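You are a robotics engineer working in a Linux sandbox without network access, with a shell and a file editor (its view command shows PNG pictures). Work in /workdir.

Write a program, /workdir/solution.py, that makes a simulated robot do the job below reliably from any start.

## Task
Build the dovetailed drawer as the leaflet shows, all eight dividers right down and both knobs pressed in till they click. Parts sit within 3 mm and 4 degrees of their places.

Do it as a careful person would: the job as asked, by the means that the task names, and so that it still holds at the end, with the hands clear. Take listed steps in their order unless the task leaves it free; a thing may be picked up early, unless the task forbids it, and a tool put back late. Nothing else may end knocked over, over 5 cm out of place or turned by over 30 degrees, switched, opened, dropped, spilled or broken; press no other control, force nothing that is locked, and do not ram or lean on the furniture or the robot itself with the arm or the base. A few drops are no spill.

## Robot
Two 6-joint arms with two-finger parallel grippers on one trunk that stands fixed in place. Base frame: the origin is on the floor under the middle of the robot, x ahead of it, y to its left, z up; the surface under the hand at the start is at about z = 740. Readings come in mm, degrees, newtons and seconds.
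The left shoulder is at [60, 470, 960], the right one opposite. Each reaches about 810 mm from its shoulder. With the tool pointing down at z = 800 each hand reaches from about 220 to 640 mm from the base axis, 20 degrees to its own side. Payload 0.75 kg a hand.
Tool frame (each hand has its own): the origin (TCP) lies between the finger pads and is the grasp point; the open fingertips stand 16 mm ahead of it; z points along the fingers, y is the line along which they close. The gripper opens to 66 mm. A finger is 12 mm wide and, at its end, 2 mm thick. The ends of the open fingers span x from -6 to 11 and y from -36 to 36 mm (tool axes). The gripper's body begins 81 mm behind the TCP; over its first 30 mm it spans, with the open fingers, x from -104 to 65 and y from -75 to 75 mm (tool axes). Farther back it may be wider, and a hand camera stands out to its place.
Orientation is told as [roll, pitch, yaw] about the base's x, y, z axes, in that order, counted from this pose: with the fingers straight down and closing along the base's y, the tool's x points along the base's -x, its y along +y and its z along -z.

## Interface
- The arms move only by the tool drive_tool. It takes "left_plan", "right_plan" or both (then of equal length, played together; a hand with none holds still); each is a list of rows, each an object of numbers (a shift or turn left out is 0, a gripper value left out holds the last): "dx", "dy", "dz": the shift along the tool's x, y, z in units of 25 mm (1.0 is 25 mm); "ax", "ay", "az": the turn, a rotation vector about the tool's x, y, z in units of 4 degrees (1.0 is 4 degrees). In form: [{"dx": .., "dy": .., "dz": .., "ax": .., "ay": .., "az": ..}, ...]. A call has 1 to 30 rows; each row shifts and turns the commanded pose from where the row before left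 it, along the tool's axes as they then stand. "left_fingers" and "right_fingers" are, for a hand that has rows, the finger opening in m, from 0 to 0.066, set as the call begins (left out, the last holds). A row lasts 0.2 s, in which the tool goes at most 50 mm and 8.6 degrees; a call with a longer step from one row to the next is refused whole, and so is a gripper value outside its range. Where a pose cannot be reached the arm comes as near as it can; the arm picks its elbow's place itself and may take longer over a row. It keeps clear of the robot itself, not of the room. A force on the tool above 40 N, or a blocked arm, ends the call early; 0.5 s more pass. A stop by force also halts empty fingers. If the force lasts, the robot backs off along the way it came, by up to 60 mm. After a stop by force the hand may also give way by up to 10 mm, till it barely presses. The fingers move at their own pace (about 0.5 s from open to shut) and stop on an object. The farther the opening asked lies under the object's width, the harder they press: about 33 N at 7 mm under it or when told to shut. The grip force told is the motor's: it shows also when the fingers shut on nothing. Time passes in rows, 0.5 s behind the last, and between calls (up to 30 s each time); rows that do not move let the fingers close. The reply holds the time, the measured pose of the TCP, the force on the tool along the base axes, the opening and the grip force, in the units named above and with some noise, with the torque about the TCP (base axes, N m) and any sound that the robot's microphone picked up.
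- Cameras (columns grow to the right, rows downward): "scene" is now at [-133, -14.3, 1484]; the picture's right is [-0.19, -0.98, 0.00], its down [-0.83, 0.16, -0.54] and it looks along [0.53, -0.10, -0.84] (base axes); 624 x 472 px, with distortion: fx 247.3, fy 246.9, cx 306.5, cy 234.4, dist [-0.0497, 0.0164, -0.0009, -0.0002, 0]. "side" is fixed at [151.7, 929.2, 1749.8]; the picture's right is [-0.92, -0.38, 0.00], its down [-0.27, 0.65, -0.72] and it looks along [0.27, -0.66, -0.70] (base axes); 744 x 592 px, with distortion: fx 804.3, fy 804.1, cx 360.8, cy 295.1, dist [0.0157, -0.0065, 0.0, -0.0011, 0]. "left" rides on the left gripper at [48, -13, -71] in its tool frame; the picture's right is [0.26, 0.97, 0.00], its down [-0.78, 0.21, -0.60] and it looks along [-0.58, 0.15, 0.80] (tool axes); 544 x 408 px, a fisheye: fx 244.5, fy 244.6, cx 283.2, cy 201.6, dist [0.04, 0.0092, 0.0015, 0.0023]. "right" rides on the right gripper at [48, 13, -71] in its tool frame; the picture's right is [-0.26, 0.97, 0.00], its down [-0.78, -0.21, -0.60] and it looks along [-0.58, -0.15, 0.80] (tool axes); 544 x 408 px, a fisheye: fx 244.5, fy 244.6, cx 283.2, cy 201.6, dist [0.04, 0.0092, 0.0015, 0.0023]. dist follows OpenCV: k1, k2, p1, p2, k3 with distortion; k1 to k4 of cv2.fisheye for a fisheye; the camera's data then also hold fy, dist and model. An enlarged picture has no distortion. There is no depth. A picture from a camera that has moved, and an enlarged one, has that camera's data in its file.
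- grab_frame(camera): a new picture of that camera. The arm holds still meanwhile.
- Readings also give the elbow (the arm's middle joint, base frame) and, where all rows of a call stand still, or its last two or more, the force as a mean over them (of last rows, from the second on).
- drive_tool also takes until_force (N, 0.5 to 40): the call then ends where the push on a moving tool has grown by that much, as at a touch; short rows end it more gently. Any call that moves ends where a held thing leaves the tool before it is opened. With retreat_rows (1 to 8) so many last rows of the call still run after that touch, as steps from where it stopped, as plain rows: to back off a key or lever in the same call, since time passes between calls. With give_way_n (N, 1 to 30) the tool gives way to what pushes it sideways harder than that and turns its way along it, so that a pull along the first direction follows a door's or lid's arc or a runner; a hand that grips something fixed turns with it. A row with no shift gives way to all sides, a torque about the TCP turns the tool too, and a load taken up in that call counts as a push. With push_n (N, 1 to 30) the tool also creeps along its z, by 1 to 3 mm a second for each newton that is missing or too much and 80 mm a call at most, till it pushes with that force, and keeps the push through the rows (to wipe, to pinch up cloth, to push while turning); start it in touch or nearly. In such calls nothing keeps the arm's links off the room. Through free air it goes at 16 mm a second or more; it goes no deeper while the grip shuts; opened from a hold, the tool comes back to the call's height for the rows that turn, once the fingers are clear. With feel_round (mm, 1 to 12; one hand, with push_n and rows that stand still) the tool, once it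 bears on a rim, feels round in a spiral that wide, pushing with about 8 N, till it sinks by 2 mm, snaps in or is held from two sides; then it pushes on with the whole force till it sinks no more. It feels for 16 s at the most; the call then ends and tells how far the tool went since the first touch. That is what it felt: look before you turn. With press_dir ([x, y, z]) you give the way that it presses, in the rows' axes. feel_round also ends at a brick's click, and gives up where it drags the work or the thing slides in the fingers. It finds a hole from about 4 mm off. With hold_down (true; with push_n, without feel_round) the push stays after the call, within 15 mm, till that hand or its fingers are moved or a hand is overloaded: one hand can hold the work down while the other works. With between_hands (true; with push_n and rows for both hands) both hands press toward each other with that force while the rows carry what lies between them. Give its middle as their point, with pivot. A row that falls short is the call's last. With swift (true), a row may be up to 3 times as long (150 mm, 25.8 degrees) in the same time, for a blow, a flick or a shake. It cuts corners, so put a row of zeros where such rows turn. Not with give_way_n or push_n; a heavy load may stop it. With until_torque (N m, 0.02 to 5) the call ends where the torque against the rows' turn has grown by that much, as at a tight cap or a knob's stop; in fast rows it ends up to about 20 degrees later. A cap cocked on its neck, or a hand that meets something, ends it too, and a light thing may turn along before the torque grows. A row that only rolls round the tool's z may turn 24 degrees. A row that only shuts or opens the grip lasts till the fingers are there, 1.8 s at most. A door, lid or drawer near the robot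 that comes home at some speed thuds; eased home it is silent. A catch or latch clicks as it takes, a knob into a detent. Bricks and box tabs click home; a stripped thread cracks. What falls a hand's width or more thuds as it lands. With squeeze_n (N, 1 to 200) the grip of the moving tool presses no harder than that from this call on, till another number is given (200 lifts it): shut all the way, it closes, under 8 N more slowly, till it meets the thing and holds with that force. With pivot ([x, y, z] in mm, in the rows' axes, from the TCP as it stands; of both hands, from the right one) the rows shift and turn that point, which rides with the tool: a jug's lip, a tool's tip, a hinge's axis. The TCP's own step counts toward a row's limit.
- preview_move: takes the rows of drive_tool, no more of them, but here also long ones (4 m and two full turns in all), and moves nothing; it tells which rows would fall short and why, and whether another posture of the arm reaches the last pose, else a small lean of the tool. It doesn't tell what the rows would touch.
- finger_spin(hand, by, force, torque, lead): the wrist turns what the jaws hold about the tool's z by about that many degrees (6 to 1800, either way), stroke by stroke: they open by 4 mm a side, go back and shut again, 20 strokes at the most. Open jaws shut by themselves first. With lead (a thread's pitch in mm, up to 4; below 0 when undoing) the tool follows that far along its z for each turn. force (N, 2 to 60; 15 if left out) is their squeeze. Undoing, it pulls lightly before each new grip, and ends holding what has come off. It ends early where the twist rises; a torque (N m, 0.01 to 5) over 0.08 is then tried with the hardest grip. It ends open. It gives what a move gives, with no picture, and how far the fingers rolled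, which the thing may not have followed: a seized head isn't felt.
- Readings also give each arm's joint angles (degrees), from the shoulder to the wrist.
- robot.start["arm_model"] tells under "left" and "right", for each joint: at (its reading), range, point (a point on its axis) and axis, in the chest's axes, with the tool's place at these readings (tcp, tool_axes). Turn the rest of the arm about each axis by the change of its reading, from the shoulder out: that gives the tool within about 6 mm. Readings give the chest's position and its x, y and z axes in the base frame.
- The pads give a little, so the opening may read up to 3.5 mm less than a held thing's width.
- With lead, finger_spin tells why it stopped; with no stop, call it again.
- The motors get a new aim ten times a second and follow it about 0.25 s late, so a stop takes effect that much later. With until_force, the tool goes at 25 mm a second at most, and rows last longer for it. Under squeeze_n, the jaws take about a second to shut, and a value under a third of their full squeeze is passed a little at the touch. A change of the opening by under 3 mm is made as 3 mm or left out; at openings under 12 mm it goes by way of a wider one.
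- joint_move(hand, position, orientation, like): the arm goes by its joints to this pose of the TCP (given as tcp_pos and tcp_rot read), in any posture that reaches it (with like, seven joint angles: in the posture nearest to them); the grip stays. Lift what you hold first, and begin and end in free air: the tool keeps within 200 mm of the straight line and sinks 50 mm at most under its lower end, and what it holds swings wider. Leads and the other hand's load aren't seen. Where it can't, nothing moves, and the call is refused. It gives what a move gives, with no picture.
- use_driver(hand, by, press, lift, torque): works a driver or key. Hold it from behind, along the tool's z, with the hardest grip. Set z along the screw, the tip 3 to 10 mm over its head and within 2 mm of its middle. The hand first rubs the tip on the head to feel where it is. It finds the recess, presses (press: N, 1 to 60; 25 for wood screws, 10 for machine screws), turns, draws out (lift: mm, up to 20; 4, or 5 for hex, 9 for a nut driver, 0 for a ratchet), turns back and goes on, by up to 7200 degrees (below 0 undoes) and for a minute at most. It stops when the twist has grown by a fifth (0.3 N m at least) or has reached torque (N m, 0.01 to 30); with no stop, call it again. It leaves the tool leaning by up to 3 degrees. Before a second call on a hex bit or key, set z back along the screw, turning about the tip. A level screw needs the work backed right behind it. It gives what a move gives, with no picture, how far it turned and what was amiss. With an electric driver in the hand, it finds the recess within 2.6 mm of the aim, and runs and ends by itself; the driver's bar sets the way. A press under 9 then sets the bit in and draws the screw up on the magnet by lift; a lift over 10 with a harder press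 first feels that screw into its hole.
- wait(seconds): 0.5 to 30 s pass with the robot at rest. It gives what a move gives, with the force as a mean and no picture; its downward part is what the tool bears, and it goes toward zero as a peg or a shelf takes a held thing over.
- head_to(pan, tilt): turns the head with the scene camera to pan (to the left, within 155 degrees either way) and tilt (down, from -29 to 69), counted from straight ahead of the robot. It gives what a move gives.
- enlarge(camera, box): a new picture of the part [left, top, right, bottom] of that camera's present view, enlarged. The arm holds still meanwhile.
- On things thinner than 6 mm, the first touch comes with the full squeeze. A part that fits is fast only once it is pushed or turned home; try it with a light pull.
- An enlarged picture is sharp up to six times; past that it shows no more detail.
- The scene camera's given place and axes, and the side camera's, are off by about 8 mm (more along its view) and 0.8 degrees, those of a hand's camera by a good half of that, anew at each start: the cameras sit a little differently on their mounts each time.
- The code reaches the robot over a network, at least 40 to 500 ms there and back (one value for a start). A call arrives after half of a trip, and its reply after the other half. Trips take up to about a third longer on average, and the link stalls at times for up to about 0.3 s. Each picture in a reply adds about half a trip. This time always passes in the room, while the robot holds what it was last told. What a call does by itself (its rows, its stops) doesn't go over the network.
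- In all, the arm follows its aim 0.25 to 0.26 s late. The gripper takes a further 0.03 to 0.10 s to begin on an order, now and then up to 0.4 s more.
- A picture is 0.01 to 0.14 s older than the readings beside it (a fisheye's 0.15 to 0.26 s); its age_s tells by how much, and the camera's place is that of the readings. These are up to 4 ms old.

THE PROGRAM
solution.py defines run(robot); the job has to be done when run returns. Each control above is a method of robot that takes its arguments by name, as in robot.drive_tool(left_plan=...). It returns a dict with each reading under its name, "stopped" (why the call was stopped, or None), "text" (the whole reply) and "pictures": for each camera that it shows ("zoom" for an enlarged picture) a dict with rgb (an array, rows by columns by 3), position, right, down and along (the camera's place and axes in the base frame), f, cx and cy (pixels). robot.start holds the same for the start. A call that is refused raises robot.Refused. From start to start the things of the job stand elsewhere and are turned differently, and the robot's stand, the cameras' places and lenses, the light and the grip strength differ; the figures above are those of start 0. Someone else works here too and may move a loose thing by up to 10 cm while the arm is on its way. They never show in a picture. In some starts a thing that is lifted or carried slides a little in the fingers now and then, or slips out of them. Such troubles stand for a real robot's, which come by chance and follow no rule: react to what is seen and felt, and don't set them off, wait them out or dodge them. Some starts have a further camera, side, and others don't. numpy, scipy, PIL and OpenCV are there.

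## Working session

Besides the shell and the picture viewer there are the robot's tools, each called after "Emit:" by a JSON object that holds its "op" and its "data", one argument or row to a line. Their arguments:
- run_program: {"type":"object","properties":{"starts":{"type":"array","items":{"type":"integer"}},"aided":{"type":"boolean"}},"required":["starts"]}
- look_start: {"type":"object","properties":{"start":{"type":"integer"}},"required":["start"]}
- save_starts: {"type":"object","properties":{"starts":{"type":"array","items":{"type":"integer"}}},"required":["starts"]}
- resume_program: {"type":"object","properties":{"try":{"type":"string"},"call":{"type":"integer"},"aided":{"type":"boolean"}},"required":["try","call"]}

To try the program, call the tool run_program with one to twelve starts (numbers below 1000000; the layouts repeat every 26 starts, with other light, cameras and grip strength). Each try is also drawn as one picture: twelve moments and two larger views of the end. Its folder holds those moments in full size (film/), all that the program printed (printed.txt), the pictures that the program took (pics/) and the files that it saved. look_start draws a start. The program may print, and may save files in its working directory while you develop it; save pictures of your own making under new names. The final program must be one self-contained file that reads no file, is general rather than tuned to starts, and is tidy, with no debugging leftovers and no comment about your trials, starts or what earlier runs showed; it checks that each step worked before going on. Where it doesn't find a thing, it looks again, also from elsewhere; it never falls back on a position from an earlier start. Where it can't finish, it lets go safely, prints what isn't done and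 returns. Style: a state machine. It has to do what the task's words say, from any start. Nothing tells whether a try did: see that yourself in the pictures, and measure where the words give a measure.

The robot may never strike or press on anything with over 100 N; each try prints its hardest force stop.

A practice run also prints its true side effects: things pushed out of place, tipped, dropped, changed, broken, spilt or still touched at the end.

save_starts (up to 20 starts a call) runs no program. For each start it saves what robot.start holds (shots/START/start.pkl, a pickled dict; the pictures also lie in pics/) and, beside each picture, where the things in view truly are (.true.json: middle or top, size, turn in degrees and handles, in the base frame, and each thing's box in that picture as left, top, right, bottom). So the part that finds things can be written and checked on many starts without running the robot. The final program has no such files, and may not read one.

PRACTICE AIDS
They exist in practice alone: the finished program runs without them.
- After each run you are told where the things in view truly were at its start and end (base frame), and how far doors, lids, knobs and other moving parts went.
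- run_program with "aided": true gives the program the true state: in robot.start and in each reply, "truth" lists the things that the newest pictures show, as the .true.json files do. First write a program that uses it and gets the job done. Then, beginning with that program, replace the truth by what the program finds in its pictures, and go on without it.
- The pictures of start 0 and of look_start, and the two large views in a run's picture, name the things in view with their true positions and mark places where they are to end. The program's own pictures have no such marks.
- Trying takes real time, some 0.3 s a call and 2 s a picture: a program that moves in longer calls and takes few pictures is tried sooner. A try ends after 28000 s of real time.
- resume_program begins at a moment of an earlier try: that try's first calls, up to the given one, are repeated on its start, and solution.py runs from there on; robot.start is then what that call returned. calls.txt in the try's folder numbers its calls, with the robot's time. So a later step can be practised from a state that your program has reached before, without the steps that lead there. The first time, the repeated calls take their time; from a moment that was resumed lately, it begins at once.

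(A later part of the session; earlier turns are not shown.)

```bash
cd /workdir; wc -l dev/*.py; ls runs | tail -20
```

```text
    87 dev/a_head.py
   197 dev/b_shapes.py
   328 dev/c_vision.py
   321 dev/d_arm.py
   147 dev/e_find.py
   227 dev/f_bench.py
    89 dev/g_drag.py
    86 dev/h_grasp.py
   535 dev/i_build.py
     9 dev/mont.py
    76 dev/off.py
   101 dev/z_dev.py
    33 dev/z_exp.py
  2236 total
035_start17
035_start18
035_start19
035_start20
035_start22
036_start12
037_start10
037_start13
037_start15
037_start16
037_start17
037_start19
037_start23
037_start24
037_start25
037_start26
038_start25
039_start25
040_start25
041_start25
```

Emit:
{"op": "resume_program", "data": {
  "try": "037_start25",
  "call": 274
}}

```text
start 25: the program ran to its end; ended at 1338 s after 391 calls; force stops 0; side effects: none; picture: runs/042_start25/film.png
truly, at the start (base frame, mm): oak drawer bottom middle [464.0, 20.0, 745.0], turned -18.0 degrees; dovetailed side middle [520.0, 255.0, 768.0], turned -90.0 degrees; dovetailed side middle [573.0, -154.0, 768.0], turned 93.0 degrees; ash back board middle [482.0, 213.0, 768.0], turned -2.0 degrees; walnut face board middle [578.0, -405.0, 768.0], turned -168.0 degrees; long divider middle [433.0, 368.0, 767.0], turned 3.0 degrees; long divider middle [435.0, 333.0, 767.0], turned 3.0 degrees; long divider middle [437.0, 298.0, 767.0], turned 3.0 degrees; short divider middle [370.0, -167.0, 767.0], turned 9.0 degrees; short divider middle [375.0, -202.0, 767.0], turned 9.0 degrees; short divider middle [381.0, -237.0, 767.0], turned 9.0 degrees; short divider middle [386.0, -271.0, 767.0], turned 9.0 degrees; short divider middle [392.0, -306.0, 767.0], turned 9.0 degrees; turned knob middle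 [539.0, -223.0, 760.0], turned -76.0 degrees; turned knob middle [554.0, -281.0, 760.0], turned -76.0 degrees; wide grooved holder middle [381.0, -237.0, 749.0], turned -81.0 degrees
truly, at the end (base frame, mm): oak drawer bottom middle [366.0, 38.0, 745.0], turned -4.0 degrees; dovetailed side middle [245.0, 46.0, 768.0], turned -3.0 degrees; dovetailed side middle [487.0, 31.0, 768.0], turned 176.0 degrees; ash back board middle [371.0, 122.0, 768.0], turned 176.0 degrees; walnut face board middle [360.0, -47.0, 768.0], turned -3.0 degrees; long divider middle [366.0, 38.0, 770.0], turned 176.0 degrees; long divider middle [368.0, 77.0, 770.0], turned -4.0 degrees; long divider middle [363.0, -1.0, 770.0], turned 176.0 degrees; short divider middle [287.0, 43.0, 770.0], turned 86.0 degrees; short divider middle [327.0, 41.0, 770.0], turned 86.0 degrees; short divider middle [366.0, 38.0, 770.0], turned 87.0 degrees; short divider middle [445.0, 33.0, 770.0], turned 87.0 degrees; short divider middle [405.0, 36.0, 770.0], turned 87.0 degrees; turned knob middle [301.0, -60.0, 768.0], turned -3.0 degrees; turned knob middle [418.0, -67.0, 768.0], turned -3.0 degrees; narrow grooved holder middle [435.0, 334.0, 749.0], turned -87.0 degrees
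END real 861 left 0 []
```

```bash
cd /workdir; grep "ends\|^long\|^short\|grasp\|rouble" runs/042_start25/log.txt | cut -c1-220 | head -80
```

```text
  grasp left tilt 20 at 59 open 20/24 cost 2.9
     ends [-0.1  1.2 24.9 -0.1  0.0 26.3]
     ends [-13.6  -0.8   8.2 -14.4  -1.1  26.8]
     ends [ 0.1 -0.5 -7.8 -0.7  0.3 12.6]
     ends [-0.4 -0.3 -6.7 -0.5  1.2  2.2]
     ends [ -0.7  -0.5 -16.2  -0.7  -0.4 -12.5]
     ends [  0.6  -0.4 -45.4   0.6  -0.3 -43.6]
  grasp left tilt 10 at 59 open 24/28 cost 2.1
     ends [-1.2  2.0 24.5 -1.2 -0.1 27.8]
     ends [-13.9   0.4   7.4 -14.6   0.9  25.1]
     ends [ 0.1 -0.4 -7.7 -0.7  1.2 11.9]
     ends [-1.0  0.5 -8.8 -1.0 -0.3 -4.7]
     ends [  0.6  -0.4 -46.2   0.6  -0.2 -43.5]
  grasp left tilt -5 at -59 open 28/24 cost 1.6
     ends [  0.6   0.2  24.3   0.6   1.1  25.1]
     ends [-15.0  -0.2   6.9 -15.7  -0.7  24.3]
     ends [ 0.1  0.3 -8.4 -0.9  3.8 12.6]
     ends [-0.1  0.3 -9.7 -0.1 -0.3 -9.6]
     ends [  0.5   0.4 -45.4   0.4   0.5 -42.9]
  grasp right tilt -25 at 16 open 24/13 cost 18.1
     ends [-3.7  1.5 17.2 -4.1  0.8 27.6]
     ends [-13.2   0.8   7.9 -14.4   1.2  26.7]
     ends [ 1.1  0.7 -9.2 -0.5  2.3 13.2]
     ends [ 1.2  0.1 -5.2  1.2 -1.0 -5.7]
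     ends [  0.6  -0.2 -43.5   0.6  -0.5 -45.2]
  grasp right tilt -20 at 16 open 28/16 cost 12.5
     ends [  0.1   3.2  23.8   0.1   2.3  25.4]
     ends [-15.2   1.4   8.6 -16.3   1.1  26.9]
     ends [  0.9  -1.4 -10.6  -0.2  -2.0   7.9]
     ends [  0.0   0.3 -13.7  -0.0  -1.1 -10.4]
     ends [  0.3   0.6 -44.6   0.3   0.2 -44.9]
  grasp right tilt -15 at 16 open 24/20 cost 9.7
     ends [-0.1  0.9 26.0 -0.1 -0.3 25.5]
     ends [-15.5   1.1   8.9 -16.6   1.0  27.8]
     ends [ 1.7  0.1 -8.3  0.5  1.2 10.8]
     ends [  0.7   1.1 -10.8   0.7  -0.1  -9.6]
     ends [  1.0   0.6 -44.7   1.0   0.5 -44.6]
  grasp right tilt -15 at -23 open 24/20 cost 8.5
     ends [  3.1   1.6  26.2   3.0   2.1  20.1]
     ends [-14.2   0.1   9.1 -15.3   0.9  27.2]
     ends [ 0.7 -0.5 -7.1 -0.4  0.5 11.4]
     ends [ 0.7  0.4 -7.2  0.7 -0.5 -7.0]
     ends [  0.2   0.1 -44.3   0.2  -0.3 -44.6]
  grasp right tilt -10 at -23 open 28/24 cost 4.6
     ends [ 1.0  0.1 26.2  1.0 -0.2 25.0]
     ends [-13.0   1.7   9.5 -14.1   0.7  27.8]
     ends [ 1.2 -0.3 -8.8  0.2  0.9  9.3]
     ends [ 0.3  0.5 -6.6  0.3 -0.7 -6.0]
     ends [  0.5   0.1 -44.9   0.5  -0.4 -44.2]
```

```bash
cd /workdir; cat dev/a_head.py dev/b_shapes.py
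```

```text
"""Builds the dovetailed drawer of the leaflet with two arms.

Every part is a known solid. Its place is found by fitting the solid's edges to the pictures of the
head camera and the hand cameras; a held part is brought over its seat by looking at both together.
Lengths are in mm and angles in radians, unless a name says otherwise. Poses are 4 x 4 matrices.
"""
import cv2
import numpy as np
from scipy.spatial import ConvexHull
from scipy.spatial.transform import Rotation

DEG = np.pi / 180
EX, EY, EZ = np.eye(3)
TABLE = 740.0


# ---------------------------------------------------------------- poses

def turn(vector):
    """Rotation matrix of a rotation vector."""
    return cv2.Rodrigues(np.asarray(vector, float))[0]


def turn_of(matrix):
    """Rotation vector of a rotation matrix (or of a pose)."""
    return Rotation.from_matrix(matrix[:3, :3]).as_rotvec()


def pose(place=(0, 0, 0), axes=np.eye(3)):
    out = np.eye(4)
    out[:3, :3], out[:3, 3] = axes, place
    return out


def flat(x, y, z, yaw=0.0):
    return pose((x, y, z), turn(EZ * yaw))


def lifted(T, height):
    return pose(EZ * height) @ T


def about(point, vector):
    """The motion that turns by a rotation vector about a point."""
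    axes = turn(vector)
    return pose(point - axes @ point, axes)


def inverse(T):
    return np.linalg.inv(T)


def carry(T, points):
    return np.asarray(points, float) @ T[:3, :3].T + T[:3, 3]


def yaw_of(T):
    return np.arctan2(T[1, 0], T[0, 0])


def wrap(angle, period=2 * np.pi):
    return (angle + period / 2) % period - period / 2


def unit(v):
    return v / (np.linalg.norm(v, axis=-1, keepdims=True) + 1e-12)


def between(A, B, share):
    """The pose that lies this share of the way from A to B."""
    return pose(A[:3, 3] + share * (B[:3, 3] - A[:3, 3]),
                turn(share * turn_of(B[:3, :3] @ A[:3, :3].T)) @ A[:3, :3])


def apart(A, B):
    """Distance and angle between two poses."""
    return np.linalg.norm(A[:3, 3] - B[:3, 3]), np.linalg.norm(turn_of(A[:3, :3] @ B[:3, :3].T))


def nudged(T, step):
    """The pose moved by a shift and a turn in the base's axes."""
    return pose(T[:3, 3] + step[:3], turn(step[3:]) @ T[:3, :3])


def twist(A, B):
    """Shift and turn from one pose to another, in the base's axes."""
    return np.r_[B[:3, 3] - A[:3, 3], turn_of(B[:3, :3] @ A[:3, :3].T)]


# ---------------------------------------------------------------- solids

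class Solid:
    """A union of convex pieces, with points spread along its outer edges."""

    STEP = 1.5

    def __init__(self, pieces, rings=(), edges=True, top=None):
        self.corners = [np.array(p, float) for p in pieces]
        hulls = [ConvexHull(c) for c in self.corners]
        planes = [h.equations[np.unique(h.equations.round(4), axis=0, return_index=True)[1]] for h in hulls]
        self.planes = np.vstack(planes)
        self.first = np.cumsum([0] + [len(p) for p in planes[:-1]])
        cloud = np.vstack(self.corners)
        self.low, self.high = cloud.min(0), cloud.max(0)
        self.top = top or self.high[2]
        if edges:
            rows = [self.true_edges(np.concatenate([self.edge_points(h) for h in hulls]))]
            rows += [self.ring_points(*ring) for ring in rings]
            self.point, self.along, self.normal1, self.normal2, self.into1, self.into2 = \
                np.concatenate(rows).transpose(1, 0, 2)
            self.rank = (np.arange(len(self.point)) * 0.618034) % 1

    def edge_points(self, hull):
        rows = []
        for i, simplex in enumerate(hull.simplices):
            for k, j in enumerate(hull.neighbors[i]):
                n1, n2 = hull.equations[i, :3], hull.equations[j, :3]
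                if j < i or n1 @ n2 > 0.9999:
                    continue
                a, b = hull.points[np.delete(simplex, k)]
                count = max(1, round(np.linalg.norm(b - a) / self.STEP))
                into1, into2 = -unit(n2 - n1 * (n1 @ n2)), -unit(n1 - n2 * (n1 @ n2))
                rows += [(a + (b - a) * (s + 0.5) / count, unit(b - a), n1, n2, into1, into2) for s in range(count)]
        return np.array(rows)

    def true_edges(self, rows):
        """Drops the points where another piece covers an edge or carries one of its faces on."""
        point, _, n1, n2, into1, into2 = rows.transpose(1, 0, 2)
        probes = [point - 0.3 * into1 - 0.02 * n1, point - 0.3 * into2 - 0.02 * n2, point + 0.2 * unit(n1 + n2)]
        return rows[np.all([self.depth(p) > 0 for p in probes], axis=0)]

    @staticmethod
    def ring_points(centre, normal, radius):
        """The rim of a round hole in a face."""
        angle = np.arange(24)[:, None] * np.pi / 12
        out = np.cos(angle) * EZ + np.sin(angle) * np.cross(normal, EZ)
        face = np.tile(normal, (24, 1))
        return np.stack([centre + radius * out, np.cross(face, out), face, face, out, -out], axis=1)

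    def depth(self, points):
        """About the distance of points from the solid; below 0 inside."""
        height = points @ self.planes[:, :3].T + self.planes[:, 3]
        return np.maximum.reduceat(height, self.first, axis=1).min(1)

    def first_hit(self, eye, points, grow=0.0):
        """Where the rays from the eye through the points enter the solid (1 is at the point)."""
        out = np.full(len(points), np.inf)
        rays = points - eye
        with np.errstate(divide="ignore", invalid="ignore"):
            a, b = (self.low - grow - 0.1 - eye) / rays, (self.high + grow + 0.1 - eye) / rays
            near = np.maximum(np.minimum(a, b).max(1), 0) < np.maximum(a, b).min(1)
            if near.any():
                slope = rays[near] @ self.planes[:, :3].T + 1e-12
                cut = (grow - self.planes[:, 3] - self.planes[:, :3] @ eye) / slope
                enter = np.maximum.reduceat(np.where(slope < 0, cut, -np.inf), self.first, axis=1)
                leave = np.minimum.reduceat(np.where(slope > 0, cut, np.inf), self.first, axis=1)
                out[near] = np.where((enter < leave) & (enter > 0), enter, np.inf).min(1)
        return out


def box(xs, ys, zs):
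    return [(x, y, z) for x in xs for y in ys for z in zs]


def spans(start, end, centres, width):
    """What is left of start..end between cuts of this width."""
    marks = [start] + [c + s * width / 2 for c in centres for s in (-1, 1)] + [end]
    return list(zip(marks[::2], marks[1::2]))


def mirrored(pieces):
    return pieces + [[(-x, y, z) for x, y, z in piece] for piece in pieces]


# A board's frame lies in the middle of its underside, with x along it and y toward its grooves.
WALL, FLOOR, DIVIDER = 56.0, 11.0, 38.0
RIM = WALL - FLOOR
SIDE_AT, SHOULDER = 121.0, 75.0
LONG_AT, SHORT_AT = np.arange(-1, 2) * 39.0, np.arange(-2, 3) * 118 / 3
HOLE_AT, HOLE_HEIGHT, PEG = 59.0, 29.0, 11.0
SLOT_PITCH, SLOT_FLOOR = 35.0, 8.0
TIP = 16.0
THICKNESS = dict(side=12.0, back=16.0, face=18.0, long=6.0, short=6.0, knob=24.0)


def bottom_solid():
    across = (-SHOULDER, SHOULDER)
    tongues = box((-118.8, 118.8), across, (6, FLOOR)) + box((-120, 120), across, (7, FLOOR - 1))
    return Solid([box((-115, 115), across, (0, 6)), tongues])


def side_solid():
    def wall(start, end, ys, foot):
        return box((start, end), ys, (foot, WALL - 5)) + box(np.clip((start, end), -73.3, 73.3), ys, [WALL])

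    pieces = [box((-SHOULDER, SHOULDER), (-6, 6), (0, 5.6)), wall(-SHOULDER, SHOULDER, (-6, 0.6), 0),
              wall(-SHOULDER, SHOULDER, (-6, 3), 11.4)]
    pieces += [wall(start, end, (-6, 6), 11.4) for start, end in spans(-SHOULDER, SHOULDER, LONG_AT, 7)]
    tail = box([73.3], (-2.95, 2.95), (0, WALL - 5)) + box([84], (-5.6, 5.6), (0, WALL - 5))
    tail += box([73.3], (-1.75, 1.75), [WALL]) + box([82.4], (-3.95, 3.95), [WALL])
    return Solid(pieces + mirrored([tail]))


def board_solid(thickness, rings=()):
    """The back or the face."""
    t, z = thickness / 2, (0, WALL)
    floor = t - 9.4
    pieces = [box((-140, 140), (-t, floor), z), box((-100, 100), (-t, t - 3), z)]
    pieces += [box(x, (-t, t), z) for x in spans(-100, 100, SHORT_AT, 7)]
    cheeks = [box([SIDE_AT + s * 3.8], [t], z) + box([SIDE_AT + s * 6.2], [floor], z) + box([end], (floor, t), z)
              for s, end in ((-1, 100), (1, 140))]
    return Solid(pieces + mirrored(cheeks), rings)


def divider_solid(half, notches, notched_on_top):
    t, c = (-3, 3), 1.45
    pieces = [box((-half, half), t, (c, 18.5)) + box((c - half, half - c), t, [0])]
    pieces += [box((a, b), t, (18.5, DIVIDER - c)) + box((a + c, b - c), t, [DIVIDER])
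               for a, b in spans(-half, half, notches, 6.9)]
    return Solid(pieces if notched_on_top else [[(x, y, DIVIDER - z) for x, y, z in p] for p in pieces])


def slots(count):
    return (np.arange(count) - (count - 1) / 2) * SLOT_PITCH


def holder_solid(half, count):
    edge = slots(count)[-1] + 16
    ribs = [box((-half, half), y, (0, 18)) for y in spans(-edge, edge, slots(count), 7)]
    return Solid([box((-half, half), (-edge, edge), (0, SLOT_FLOOR))] + ribs)


def knob_solid():
    """Along x, the peg ahead; the origin is where the peg leaves the flange."""
    profile = [[(PEG, 3.4), (PEG - 1.6, 5), (0, 5)], [(0, 12), (-3, 12), (-7, 7)], [(-7, 7), (-11, 7)],
               [(-11, 7), (-16, 12), (-22, 12), (-26, 8)]]
    angles = np.arange(24) * np.pi / 12
    return Solid([[(x, r * np.cos(a), r * np.sin(a)) for x, r in part for a in angles] for part in profile])


def tray_solid():
    rails = [box((-24, 24), (y - 2, y + 2), (8, 13)) for y in (-43, -17, 17, 43)]
    return Solid([box((-28, 28), (-60, 60), (0, 8))] + rails, top=8)


def finger_corners(side):
    """In the tool's axes, with the pad at y = 0: the blade, and the knuckle behind it."""
    blade = box((-2.4, 7.5), (0, 1.7 * side), [TIP]) + box((-24.3, 19.6), (6 * side, 28.5 * side), [-45])
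    return blade, box((-25, 28), (6 * side, 35 * side), (-81, -40))


def finger_solid(side):
    """The blade alone, with the edges of its front part."""
    solid = Solid(finger_corners(side)[:1])
    solid.rank[solid.point[:, 2] < -35] = np.inf
    return solid


def shade(*pieces):
    """A solid that only hides things or stands in the way."""
    return Solid(pieces, edges=False)


BLADES = {side: finger_solid(side) for side in (-1, 1)}
FINGERS = {side: shade(*finger_corners(side)) for side in (-1, 1)}
PALM = shade(box((-35, 35), (-75, 75), (-111, -81)), box((-104, -35), (-30, 30), (-135, -81)),
             box((-40, 65), (-40, 40), (-215, -83)))
LINK = shade(box((-35, 35), (-40, 40), (-30, 330)))
DECK = shade(box((-300, 178), (-700, 700), (700, 832)))
SOLIDS = dict(
    bottom=bottom_solid(), side=side_solid(), back=board_solid(THICKNESS["back"]),
    face=board_solid(THICKNESS["face"], [(np.array([x, -9, HOLE_HEIGHT]), -EY, 5.0) for x in (-HOLE_AT, HOLE_AT)]),
    long=divider_solid(117.6, SHORT_AT, True), short=divider_solid(77.7, LONG_AT, False), knob=knob_solid(),
    long_holder=holder_solid(100, 3), short_holder=holder_solid(65, 5), tray=tray_solid())


class Body:
    """A solid at a place."""

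    def __init__(self, kind, T, solid=None):
        self.kind, self.T, self.solid = kind, T, solid or SOLIDS[kind]

    def corners(self, margin=0.0):
        return carry(self.T, box(*np.c_[self.solid.low - margin, self.solid.high + margin]))
```

```bash
cd /workdir; cat dev/c_vision.py
```

```text
# ---------------------------------------------------------------- pictures

class Frame:
    """A pose that a fit may move, such as a camera's; pictures taken from one place share it."""

    def __init__(self, T):
        self.T = T


def camera_pose(picture):
    axes = np.array([picture["right"], picture["down"], picture["along"]]).T
    return pose(picture["position"], Rotation.from_matrix(axes).as_matrix())


class View:
    """One picture with its lens. Screens are bodies that may hide things, but are not looked for."""

    def __init__(self, picture, camera, screens=()):
        self.camera, self.screens = camera, list(screens)
        self.rgb = cv2.GaussianBlur(picture["rgb"].astype(np.float32), (0, 0), 0.6)
        self.height, self.width = self.rgb.shape[:2]
        self.focal = np.array([picture["f"], picture.get("fy", picture["f"])])
        self.centre = np.array([picture["cx"], picture["cy"]]) + PIXEL_SHIFT
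        self.model, self.dist = picture.get("model"), picture.get("dist")
        self.chamfer = None

    def pixels(self, points):
        """Columns and rows of base-frame points; far outside the picture for what the lens can't see."""
        x, y, z = carry(inverse(self.camera.T), points).T
        k = self.dist
        if self.model == "fisheye":
            radius = np.hypot(x, y) + 1e-9
            angle = np.arctan2(radius, z)
            seen = angle < 66 * DEG
            scale = angle * np.polyval([k[3], k[2], k[1], k[0], 1], angle ** 2) / radius
            x, y = x * scale, y * scale
        else:
            seen = np.hypot(x, y) < 2.5 * z
            x, y = x / np.where(seen, z, 1e3), y / np.where(seen, z, 1e3)
            if self.model == "radial":
                r2 = x * x + y * y
                gain = np.polyval([k[4], k[1], k[0], 1], r2)
                x, y = (x * gain + 2 * k[2] * x * y + k[3] * (r2 + 2 * x * x),
                        y * gain + k[2] * (r2 + 2 * y * y) + 2 * k[3] * x * y)
        return np.where(seen[:, None], np.c_[x, y] * self.focal + self.centre, -1e4)

    def slopes(self, points):
        """How the pixels move with the points: n x 2 x 3."""
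        here = self.pixels(points)
        return np.stack([self.pixels(points + 0.01 * e) - here for e in np.eye(3)], axis=2).clip(-1, 1) * 100

    def inside(self, uv, margin=0):
        return ((uv >= margin) & (uv < np.array([self.width, self.height]) - 1 - margin)).all(-1)

    def colours(self, uv):
        """The picture at pixels given as rows x columns x 2."""
        uv = uv.astype(np.float32)
        return cv2.remap(self.rgb, uv[..., 0], uv[..., 1], cv2.INTER_LINEAR, borderMode=cv2.BORDER_REPLICATE)

    def edge_distances(self):
        """Pixels to the nearest edge, by its sort (outline, lit crease) and by the way that it faces."""
        if self.chamfer is None:
            smooth = cv2.GaussianBlur(self.rgb, (0, 0), 0.7)
            maps = []
            for feature, least in ((woodness(smooth), 0.03), (np.log(smooth.sum(2) + 60), 0.025)):
                gx, gy = (cv2.Sobel(feature, cv2.CV_32F, i, 1 - i) * 125 for i in (1, 0))
                found = cv2.Canny(gx.astype(np.int16), gy.astype(np.int16), least * 700, least * 1000, L2gradient=True) > 0
                facing = np.arctan2(-gy[found], -gx[found])
                for k in range(FACINGS):
                    blank = np.ones(found.shape, np.uint8)
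                    blank[found] = np.abs(wrap(facing - k * 2 * np.pi / FACINGS)) > 22 * DEG
                    distance = cv2.distanceTransform(blank, cv2.DIST_L2, 3)
                    distance[[0, -1]] = distance[:, [0, -1]] = 255
                    maps.append(np.minimum(distance, 255).astype(np.uint8))
            self.chamfer = np.array(maps)
        return self.chamfer

    def hits(self, bodies, points, grow=0.0):
        eye = self.camera.T[:3, 3]
        out = np.full(len(points), np.inf)
        for body in bodies:
            back = inverse(body.T)
            out = np.minimum(out, body.solid.first_hit(carry(back, eye), carry(back, points), grow))
        return out


PIXEL_SHIFT = -0.5
FACINGS = 16


def woodness(rgb):
    """Higher on every wood, pale or dark, than on the grey table and the robot."""
    rgb = rgb + 15
    return np.log(rgb[..., 0] / rgb[..., 2]) + 0.3 * np.log(rgb.sum(-1))


class Edges:
    """The points of a body's edges that a view should show, and the edges that it shows near them."""

    OUTLINE, LIT, OTHER = range(3)

    def __init__(self, view, body, others, spacing):
        self.view, self.body = view, body
        solid, axes, eye = body.solid, body.T[:3, :3], view.camera.T[:3, 3]
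        sight = unit(carry(inverse(body.T), eye) - solid.point)
        facing1, facing2 = (sight * solid.normal1).sum(1), (sight * solid.normal2).sum(1)
        bend = (solid.normal1 * solid.normal2).sum(1)
        outline = np.minimum(facing1, facing2) < 0
        crease = ((bend < 0.85) | (bend > 0.9999)) & (body.kind != "finger")
        keep = (np.maximum(facing1, facing2) > 0) & (outline | crease)
        points = carry(body.T, solid.point)
        uv = view.pixels(points)
        step = view.pixels(points + solid.along @ axes.T * 0.01) - uv
        length = np.linalg.norm(step, axis=1) * 100 * solid.STEP
        index = np.flatnonzero(keep & view.inside(uv, 4) & (solid.rank * spacing < length) & (length < 100))
        bodies = [body] + [b for b in others if b is not body]
        reach = np.linalg.norm(points[index] - eye, axis=1)
        index = index[(view.hits(bodies, points[index], -0.1) > 1 - 0.5 / reach)
                      & (view.hits(view.screens, points[index]) > 1)]

        # The normal points away from the face that is seen (of an outline) or lit (of a crease).
        up1, up2 = solid.normal1[index] @ axes[2], solid.normal2[index] @ axes[2]
        outline = outline[index]
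        first = np.where(outline, facing1[index] > facing2[index], up1 >= up2)
        into = np.where(first[:, None], solid.into1[index], solid.into2[index]) @ axes.T
        points, slopes = points[index], view.slopes(points[index])
        normal = unit(step[index][:, ::-1] * (1, -1))
        normal *= -np.sign(np.einsum("ni,nij,nj->n", normal, slopes, into) + 1e-9)[:, None]
        across = np.einsum("ni,nij->nj", normal, slopes)
        beyond = points + across * 3 / ((across ** 2).sum(1, keepdims=True) + 1e-9)
        clear = np.isinf(view.hits(bodies, beyond))
        lit = ~outline & ((np.abs(up1 - up2) > 0.5) | (bend[index] > 0.9999))
        self.sort = np.where(outline & clear, self.OUTLINE, np.where(lit, self.LIT, self.OTHER))
        self.local, self.normal, self.origin = solid.point[index], normal, uv[index]
        self.scale, self.facing = np.linalg.norm(across, axis=1), unit(across)

    def __len__(self):
        return len(self.local)

    def points(self):
        return carry(self.body.T, self.local)

    def search(self, radius):
        """Finds the four clearest edges across each point, within so many pixels."""
        steps = np.arange(-radius - 2, radius + 3)
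        line = self.origin[:, None] + steps[:, None] * self.normal[:, None]
        tangent = self.normal[:, None, ::-1] * (1, -1)
        rgb = sum(self.view.colours(line + k * tangent) for k in (-1.5, 0, 1.5)) / 3
        change = rgb[:, :-2] - rgb[:, 2:]
        size = np.linalg.norm(change, axis=2)
        level = np.linalg.norm(rgb[:, 1:-1], axis=2) + 60
        light = rgb.sum(2)
        wood = -light if self.body.kind == "finger" else woodness(rgb)
        agree = np.select([self.sort[:, None] == self.OUTLINE, self.sort[:, None] == self.LIT],
                          [wood[:, :-4] > wood[:, 4:], light[:, :-4] > light[:, 4:]], True)
        before, here, after = size[:, :-2], size[:, 1:-1], size[:, 2:]
        contrast = here / level[:, 1:-1]
        strength = contrast ** 2 / (contrast ** 2 + 0.08 ** 2) * np.where(agree, 1, 0.1)
        strength *= (here >= before) & (here > after) & self.view.inside(line[:, 2:-2], 1)
        offset = steps[2:-2] + 0.5 * (before - after) / (before - 2 * here + after - 1e-6)
        best = np.argsort(-strength, axis=1)[:, :4]
        self.strength = np.take_along_axis(strength, best, 1)
        self.offset = np.where(self.strength > 0, np.take_along_axis(offset, best, 1), 1e3)

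    def misses(self):
        """Pixels from each point to each of the edges found across it."""
        return self.offset - ((self.view.pixels(self.points()) - self.origin) * self.normal).sum(1)[:, None]

    def support(self, tolerance=1.0):
        """From 0 to 1 for each point: how well the picture bears it out."""
        width = np.maximum(tolerance, 0.25 * self.scale)[:, None]
        return (self.strength * np.exp(-0.5 * (self.misses() / width) ** 2)).max(1)


def leeway(shift=0.0, turn_deg=0.0):
    """Freedoms along and about three axes, each column as long as its likely size."""
    sizes = np.r_[np.ones(3) * shift, np.ones(3) * turn_deg * DEG]
    return np.diag(sizes)[:, sizes > 0]


class Fit:
    """Moves bodies and cameras, within given freedoms, till the bodies' edges lie on the pictures' edges."""

    def __init__(self, views, bodies, others=()):
        self.views, self.bodies = list(views), list(bodies)
        self.everything = self.bodies + [b for b in others if b not in self.bodies]
        self.groups, self.home, self.edges, self.frames = [], {}, [], []
        self.value, self.covariance = np.zeros(0), np.zeros((0, 0))

    def free(self, members, frame, freedoms):
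        """Lets the members move together in the frame's axes; gives the place of the new unknowns."""
        columns = slice(len(self.value), len(self.value) + freedoms.shape[1])
        self.groups.append((list(members), frame.copy(), freedoms, columns))
        self.value = np.r_[self.value, np.zeros(freedoms.shape[1])]
        for member in members:
            self.home.setdefault(member, member.T)
        return columns

    def slide(self, members, shift, yaw_deg):
        """Lets the members move together on the table."""
        T = self.home.get(members[0], members[0].T)
        frame = flat(*T[:3, 3], yaw_of(T))
        return self.free(members, frame, leeway(np.r_[np.ones(2) * shift, 0], np.array([0, 0, yaw_deg])))

    def apply(self, value):
        """Groups that were named first carry those named later."""
        self.value, self.frames = value, []
        moved = {member: np.eye(4) for member in self.home}
        for members, frame, freedoms, columns in self.groups:
            twist = freedoms @ value[columns]
            motion = frame @ pose(twist[:3], turn(twist[3:])) @ inverse(frame)
            self.frames.append(moved[members[0]] @ frame @ pose(twist[:3]))
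            for member in members:
                moved[member] = moved[member] @ motion
        for member, motion in moved.items():
            member.T = motion @ self.home[member]

    def undo(self):
        self.apply(np.zeros(len(self.value)))

    def motion(self, points, body, camera=None):
        """How points of the body move against the camera with each freedom: n x 3 x freedoms."""
        out = np.zeros((len(points), 3, len(self.value)))
        for (members, _, freedoms, columns), frame in zip(self.groups, self.frames):
            sign = (body in members) - (camera in members)
            if sign:
                shifts, spins = frame[:3, :3] @ freedoms[:3], frame[:3, :3] @ freedoms[3:]
                swing = np.cross(spins.T, (points - frame[:3, 3])[:, None]).transpose(0, 2, 1)
                out[:, :, columns] = sign * (shifts + swing)
        return out

    def gather(self, spacing):
        self.apply(self.value)
        found = [Edges(view, body, self.everything, spacing) for view in self.views for body in self.bodies]
        self.edges = [e for e in found if len(e)]
        return bool(self.edges)

    def pixel_motion(self, edges):
        points = edges.points()
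        return edges.view.slopes(points) @ self.motion(points, edges.body, edges.view.camera)

    def seek(self, count=3000, tolerances=(10, 6, 4, 2.5), first=None):
        """A coarse search over the whole of the freedoms (or of the first ones), by a swarm of guesses."""
        if not self.gather(9):
            return self
        tables, stiffness = [], 0
        stride = 1 + sum(len(e) for e in self.edges) // 700
        for edges in self.edges:
            use = np.flatnonzero(edges.sort != Edges.OTHER)[::stride]
            layer = np.round(np.arctan2(edges.normal[use, 1], edges.normal[use, 0]) / (2 * np.pi) * FACINGS)
            J = self.pixel_motion(edges)[use, :, :first].astype(np.float32)
            if edges.body.kind == "finger":
                layer = (layer + FACINGS / 2) % FACINGS + FACINGS
            else:
                layer = layer % FACINGS + FACINGS * edges.sort[use]
            tables.append((edges.view, layer.astype(int), edges.origin[use], J))
            across = np.einsum("ni,nij->nj", edges.normal[use], J)
            stiffness = stiffness + across.T @ across
        total = max(1, sum(len(table[1]) for table in tables))
        dice, start = np.random.default_rng(0), self.value[:first]
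        swarm = dice.normal(size=(count, len(start))) * dice.uniform(0.3, 1.5, (count, 1))
        swarm[0] = start
        for tolerance in tolerances:
            score = -0.003 * (swarm ** 2).sum(1) * total
            step = (swarm - start).astype(np.float32).T
            for view, layer, origin, J in tables:
                u = (origin[:, :1] + 0.5 + J[:, 0] @ step).clip(0, view.width - 1).astype(int)
                v = (origin[:, 1:] + 0.5 + J[:, 1] @ step).clip(0, view.height - 1).astype(int)
                worth = np.maximum(0, 1 - np.arange(256, dtype=np.float32) / tolerance)
                score += worth[view.edge_distances()[layer[:, None], v, u]].sum(0)
            best = swarm[np.argsort(-score)[:40]]
            spread = np.linalg.inv(2 * np.eye(len(start)) + stiffness / total / (0.4 * tolerance) ** 2)
            noise = dice.normal(size=(count // 3, len(start))) @ np.linalg.cholesky(spread).T
            swarm = np.vstack([best, best[np.arange(len(noise)) % len(best)] + noise * dice.uniform(0.2, 1, (len(noise), 1))])
        self.apply(np.r_[swarm[0], self.value[len(start):]])
        return self

    def refine(self, widths=(6, 3, 1.5, 0.8)):
        """Pulls each point to the edges near it, with a reach (in pixels) that narrows step by step."""
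        self.covariance = np.eye(len(self.value))
        for stage, width in enumerate(widths):
            if stage in (0, len(widths) - 2):
                if not self.gather(5):
                    return self
                for edges in self.edges:
                    edges.search(int(2.5 * width + 3))
            rows = [np.einsum("ni,nij->nj", e.normal, self.pixel_motion(e)) for e in self.edges]
            for _ in range(5):
                normal, pull = np.eye(len(self.value)), -self.value
                for edges, J in zip(self.edges, rows):
                    reach = np.maximum(width, 0.2 * edges.scale)
                    miss = edges.misses()
                    odds = edges.strength * np.exp(-0.5 * (miss / reach[:, None]) ** 2)
                    odds /= odds.sum(1, keepdims=True) + 0.15
                    trust = np.where(edges.sort == Edges.OTHER, 0.15, 0.3) / reach ** 2
                    normal += (J.T * (trust * odds.sum(1))) @ J
                    pull += J.T @ (trust * (odds * miss).sum(1))
                self.apply(self.value + np.linalg.solve(normal, pull))
            self.covariance = np.linalg.inv(normal)
        return self

    def solve(self, first=None, bias=0.0):
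        """Refines both from the start and from a search, and keeps the better; the bias favours the first."""
        results = []
        for search in (False, True):
            self.undo()
            fit = self.seek(first=first).refine() if search else self.refine((3, 2, 1.2, 0.8))
            results.append((fit.support()[0] - 0.001 * self.value @ self.value - bias * search,
                            self.value, self.edges, self.covariance))
        _, value, self.edges, self.covariance = max(results, key=lambda result: result[0])
        self.apply(value)
        return self

    def support(self, bodies=None, view=None):
        """The share of the expected edge points that the pictures bear out, and their number."""
        parts = [e.support() for e in self.edges if (bodies is None or e.body in bodies) and view in (None, e.view)]
        scores = np.concatenate(parts) if parts else np.zeros(0)
        return scores.sum() / max(len(scores), 1), len(scores)

    def placed(self, bodies):
        """The support of the edges that fix the bodies' place along the first of them, or across it: the lesser."""
        parts = [e for e in self.edges if e.body in bodies]
        if not parts:
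            return 0.6
        weights = (np.vstack([e.facing for e in parts]) @ bodies[0].T[:3, :2]) ** 2
        return ((np.concatenate([e.support() for e in parts]) @ weights + 3) / (weights.sum(0) + 5)).min()
```

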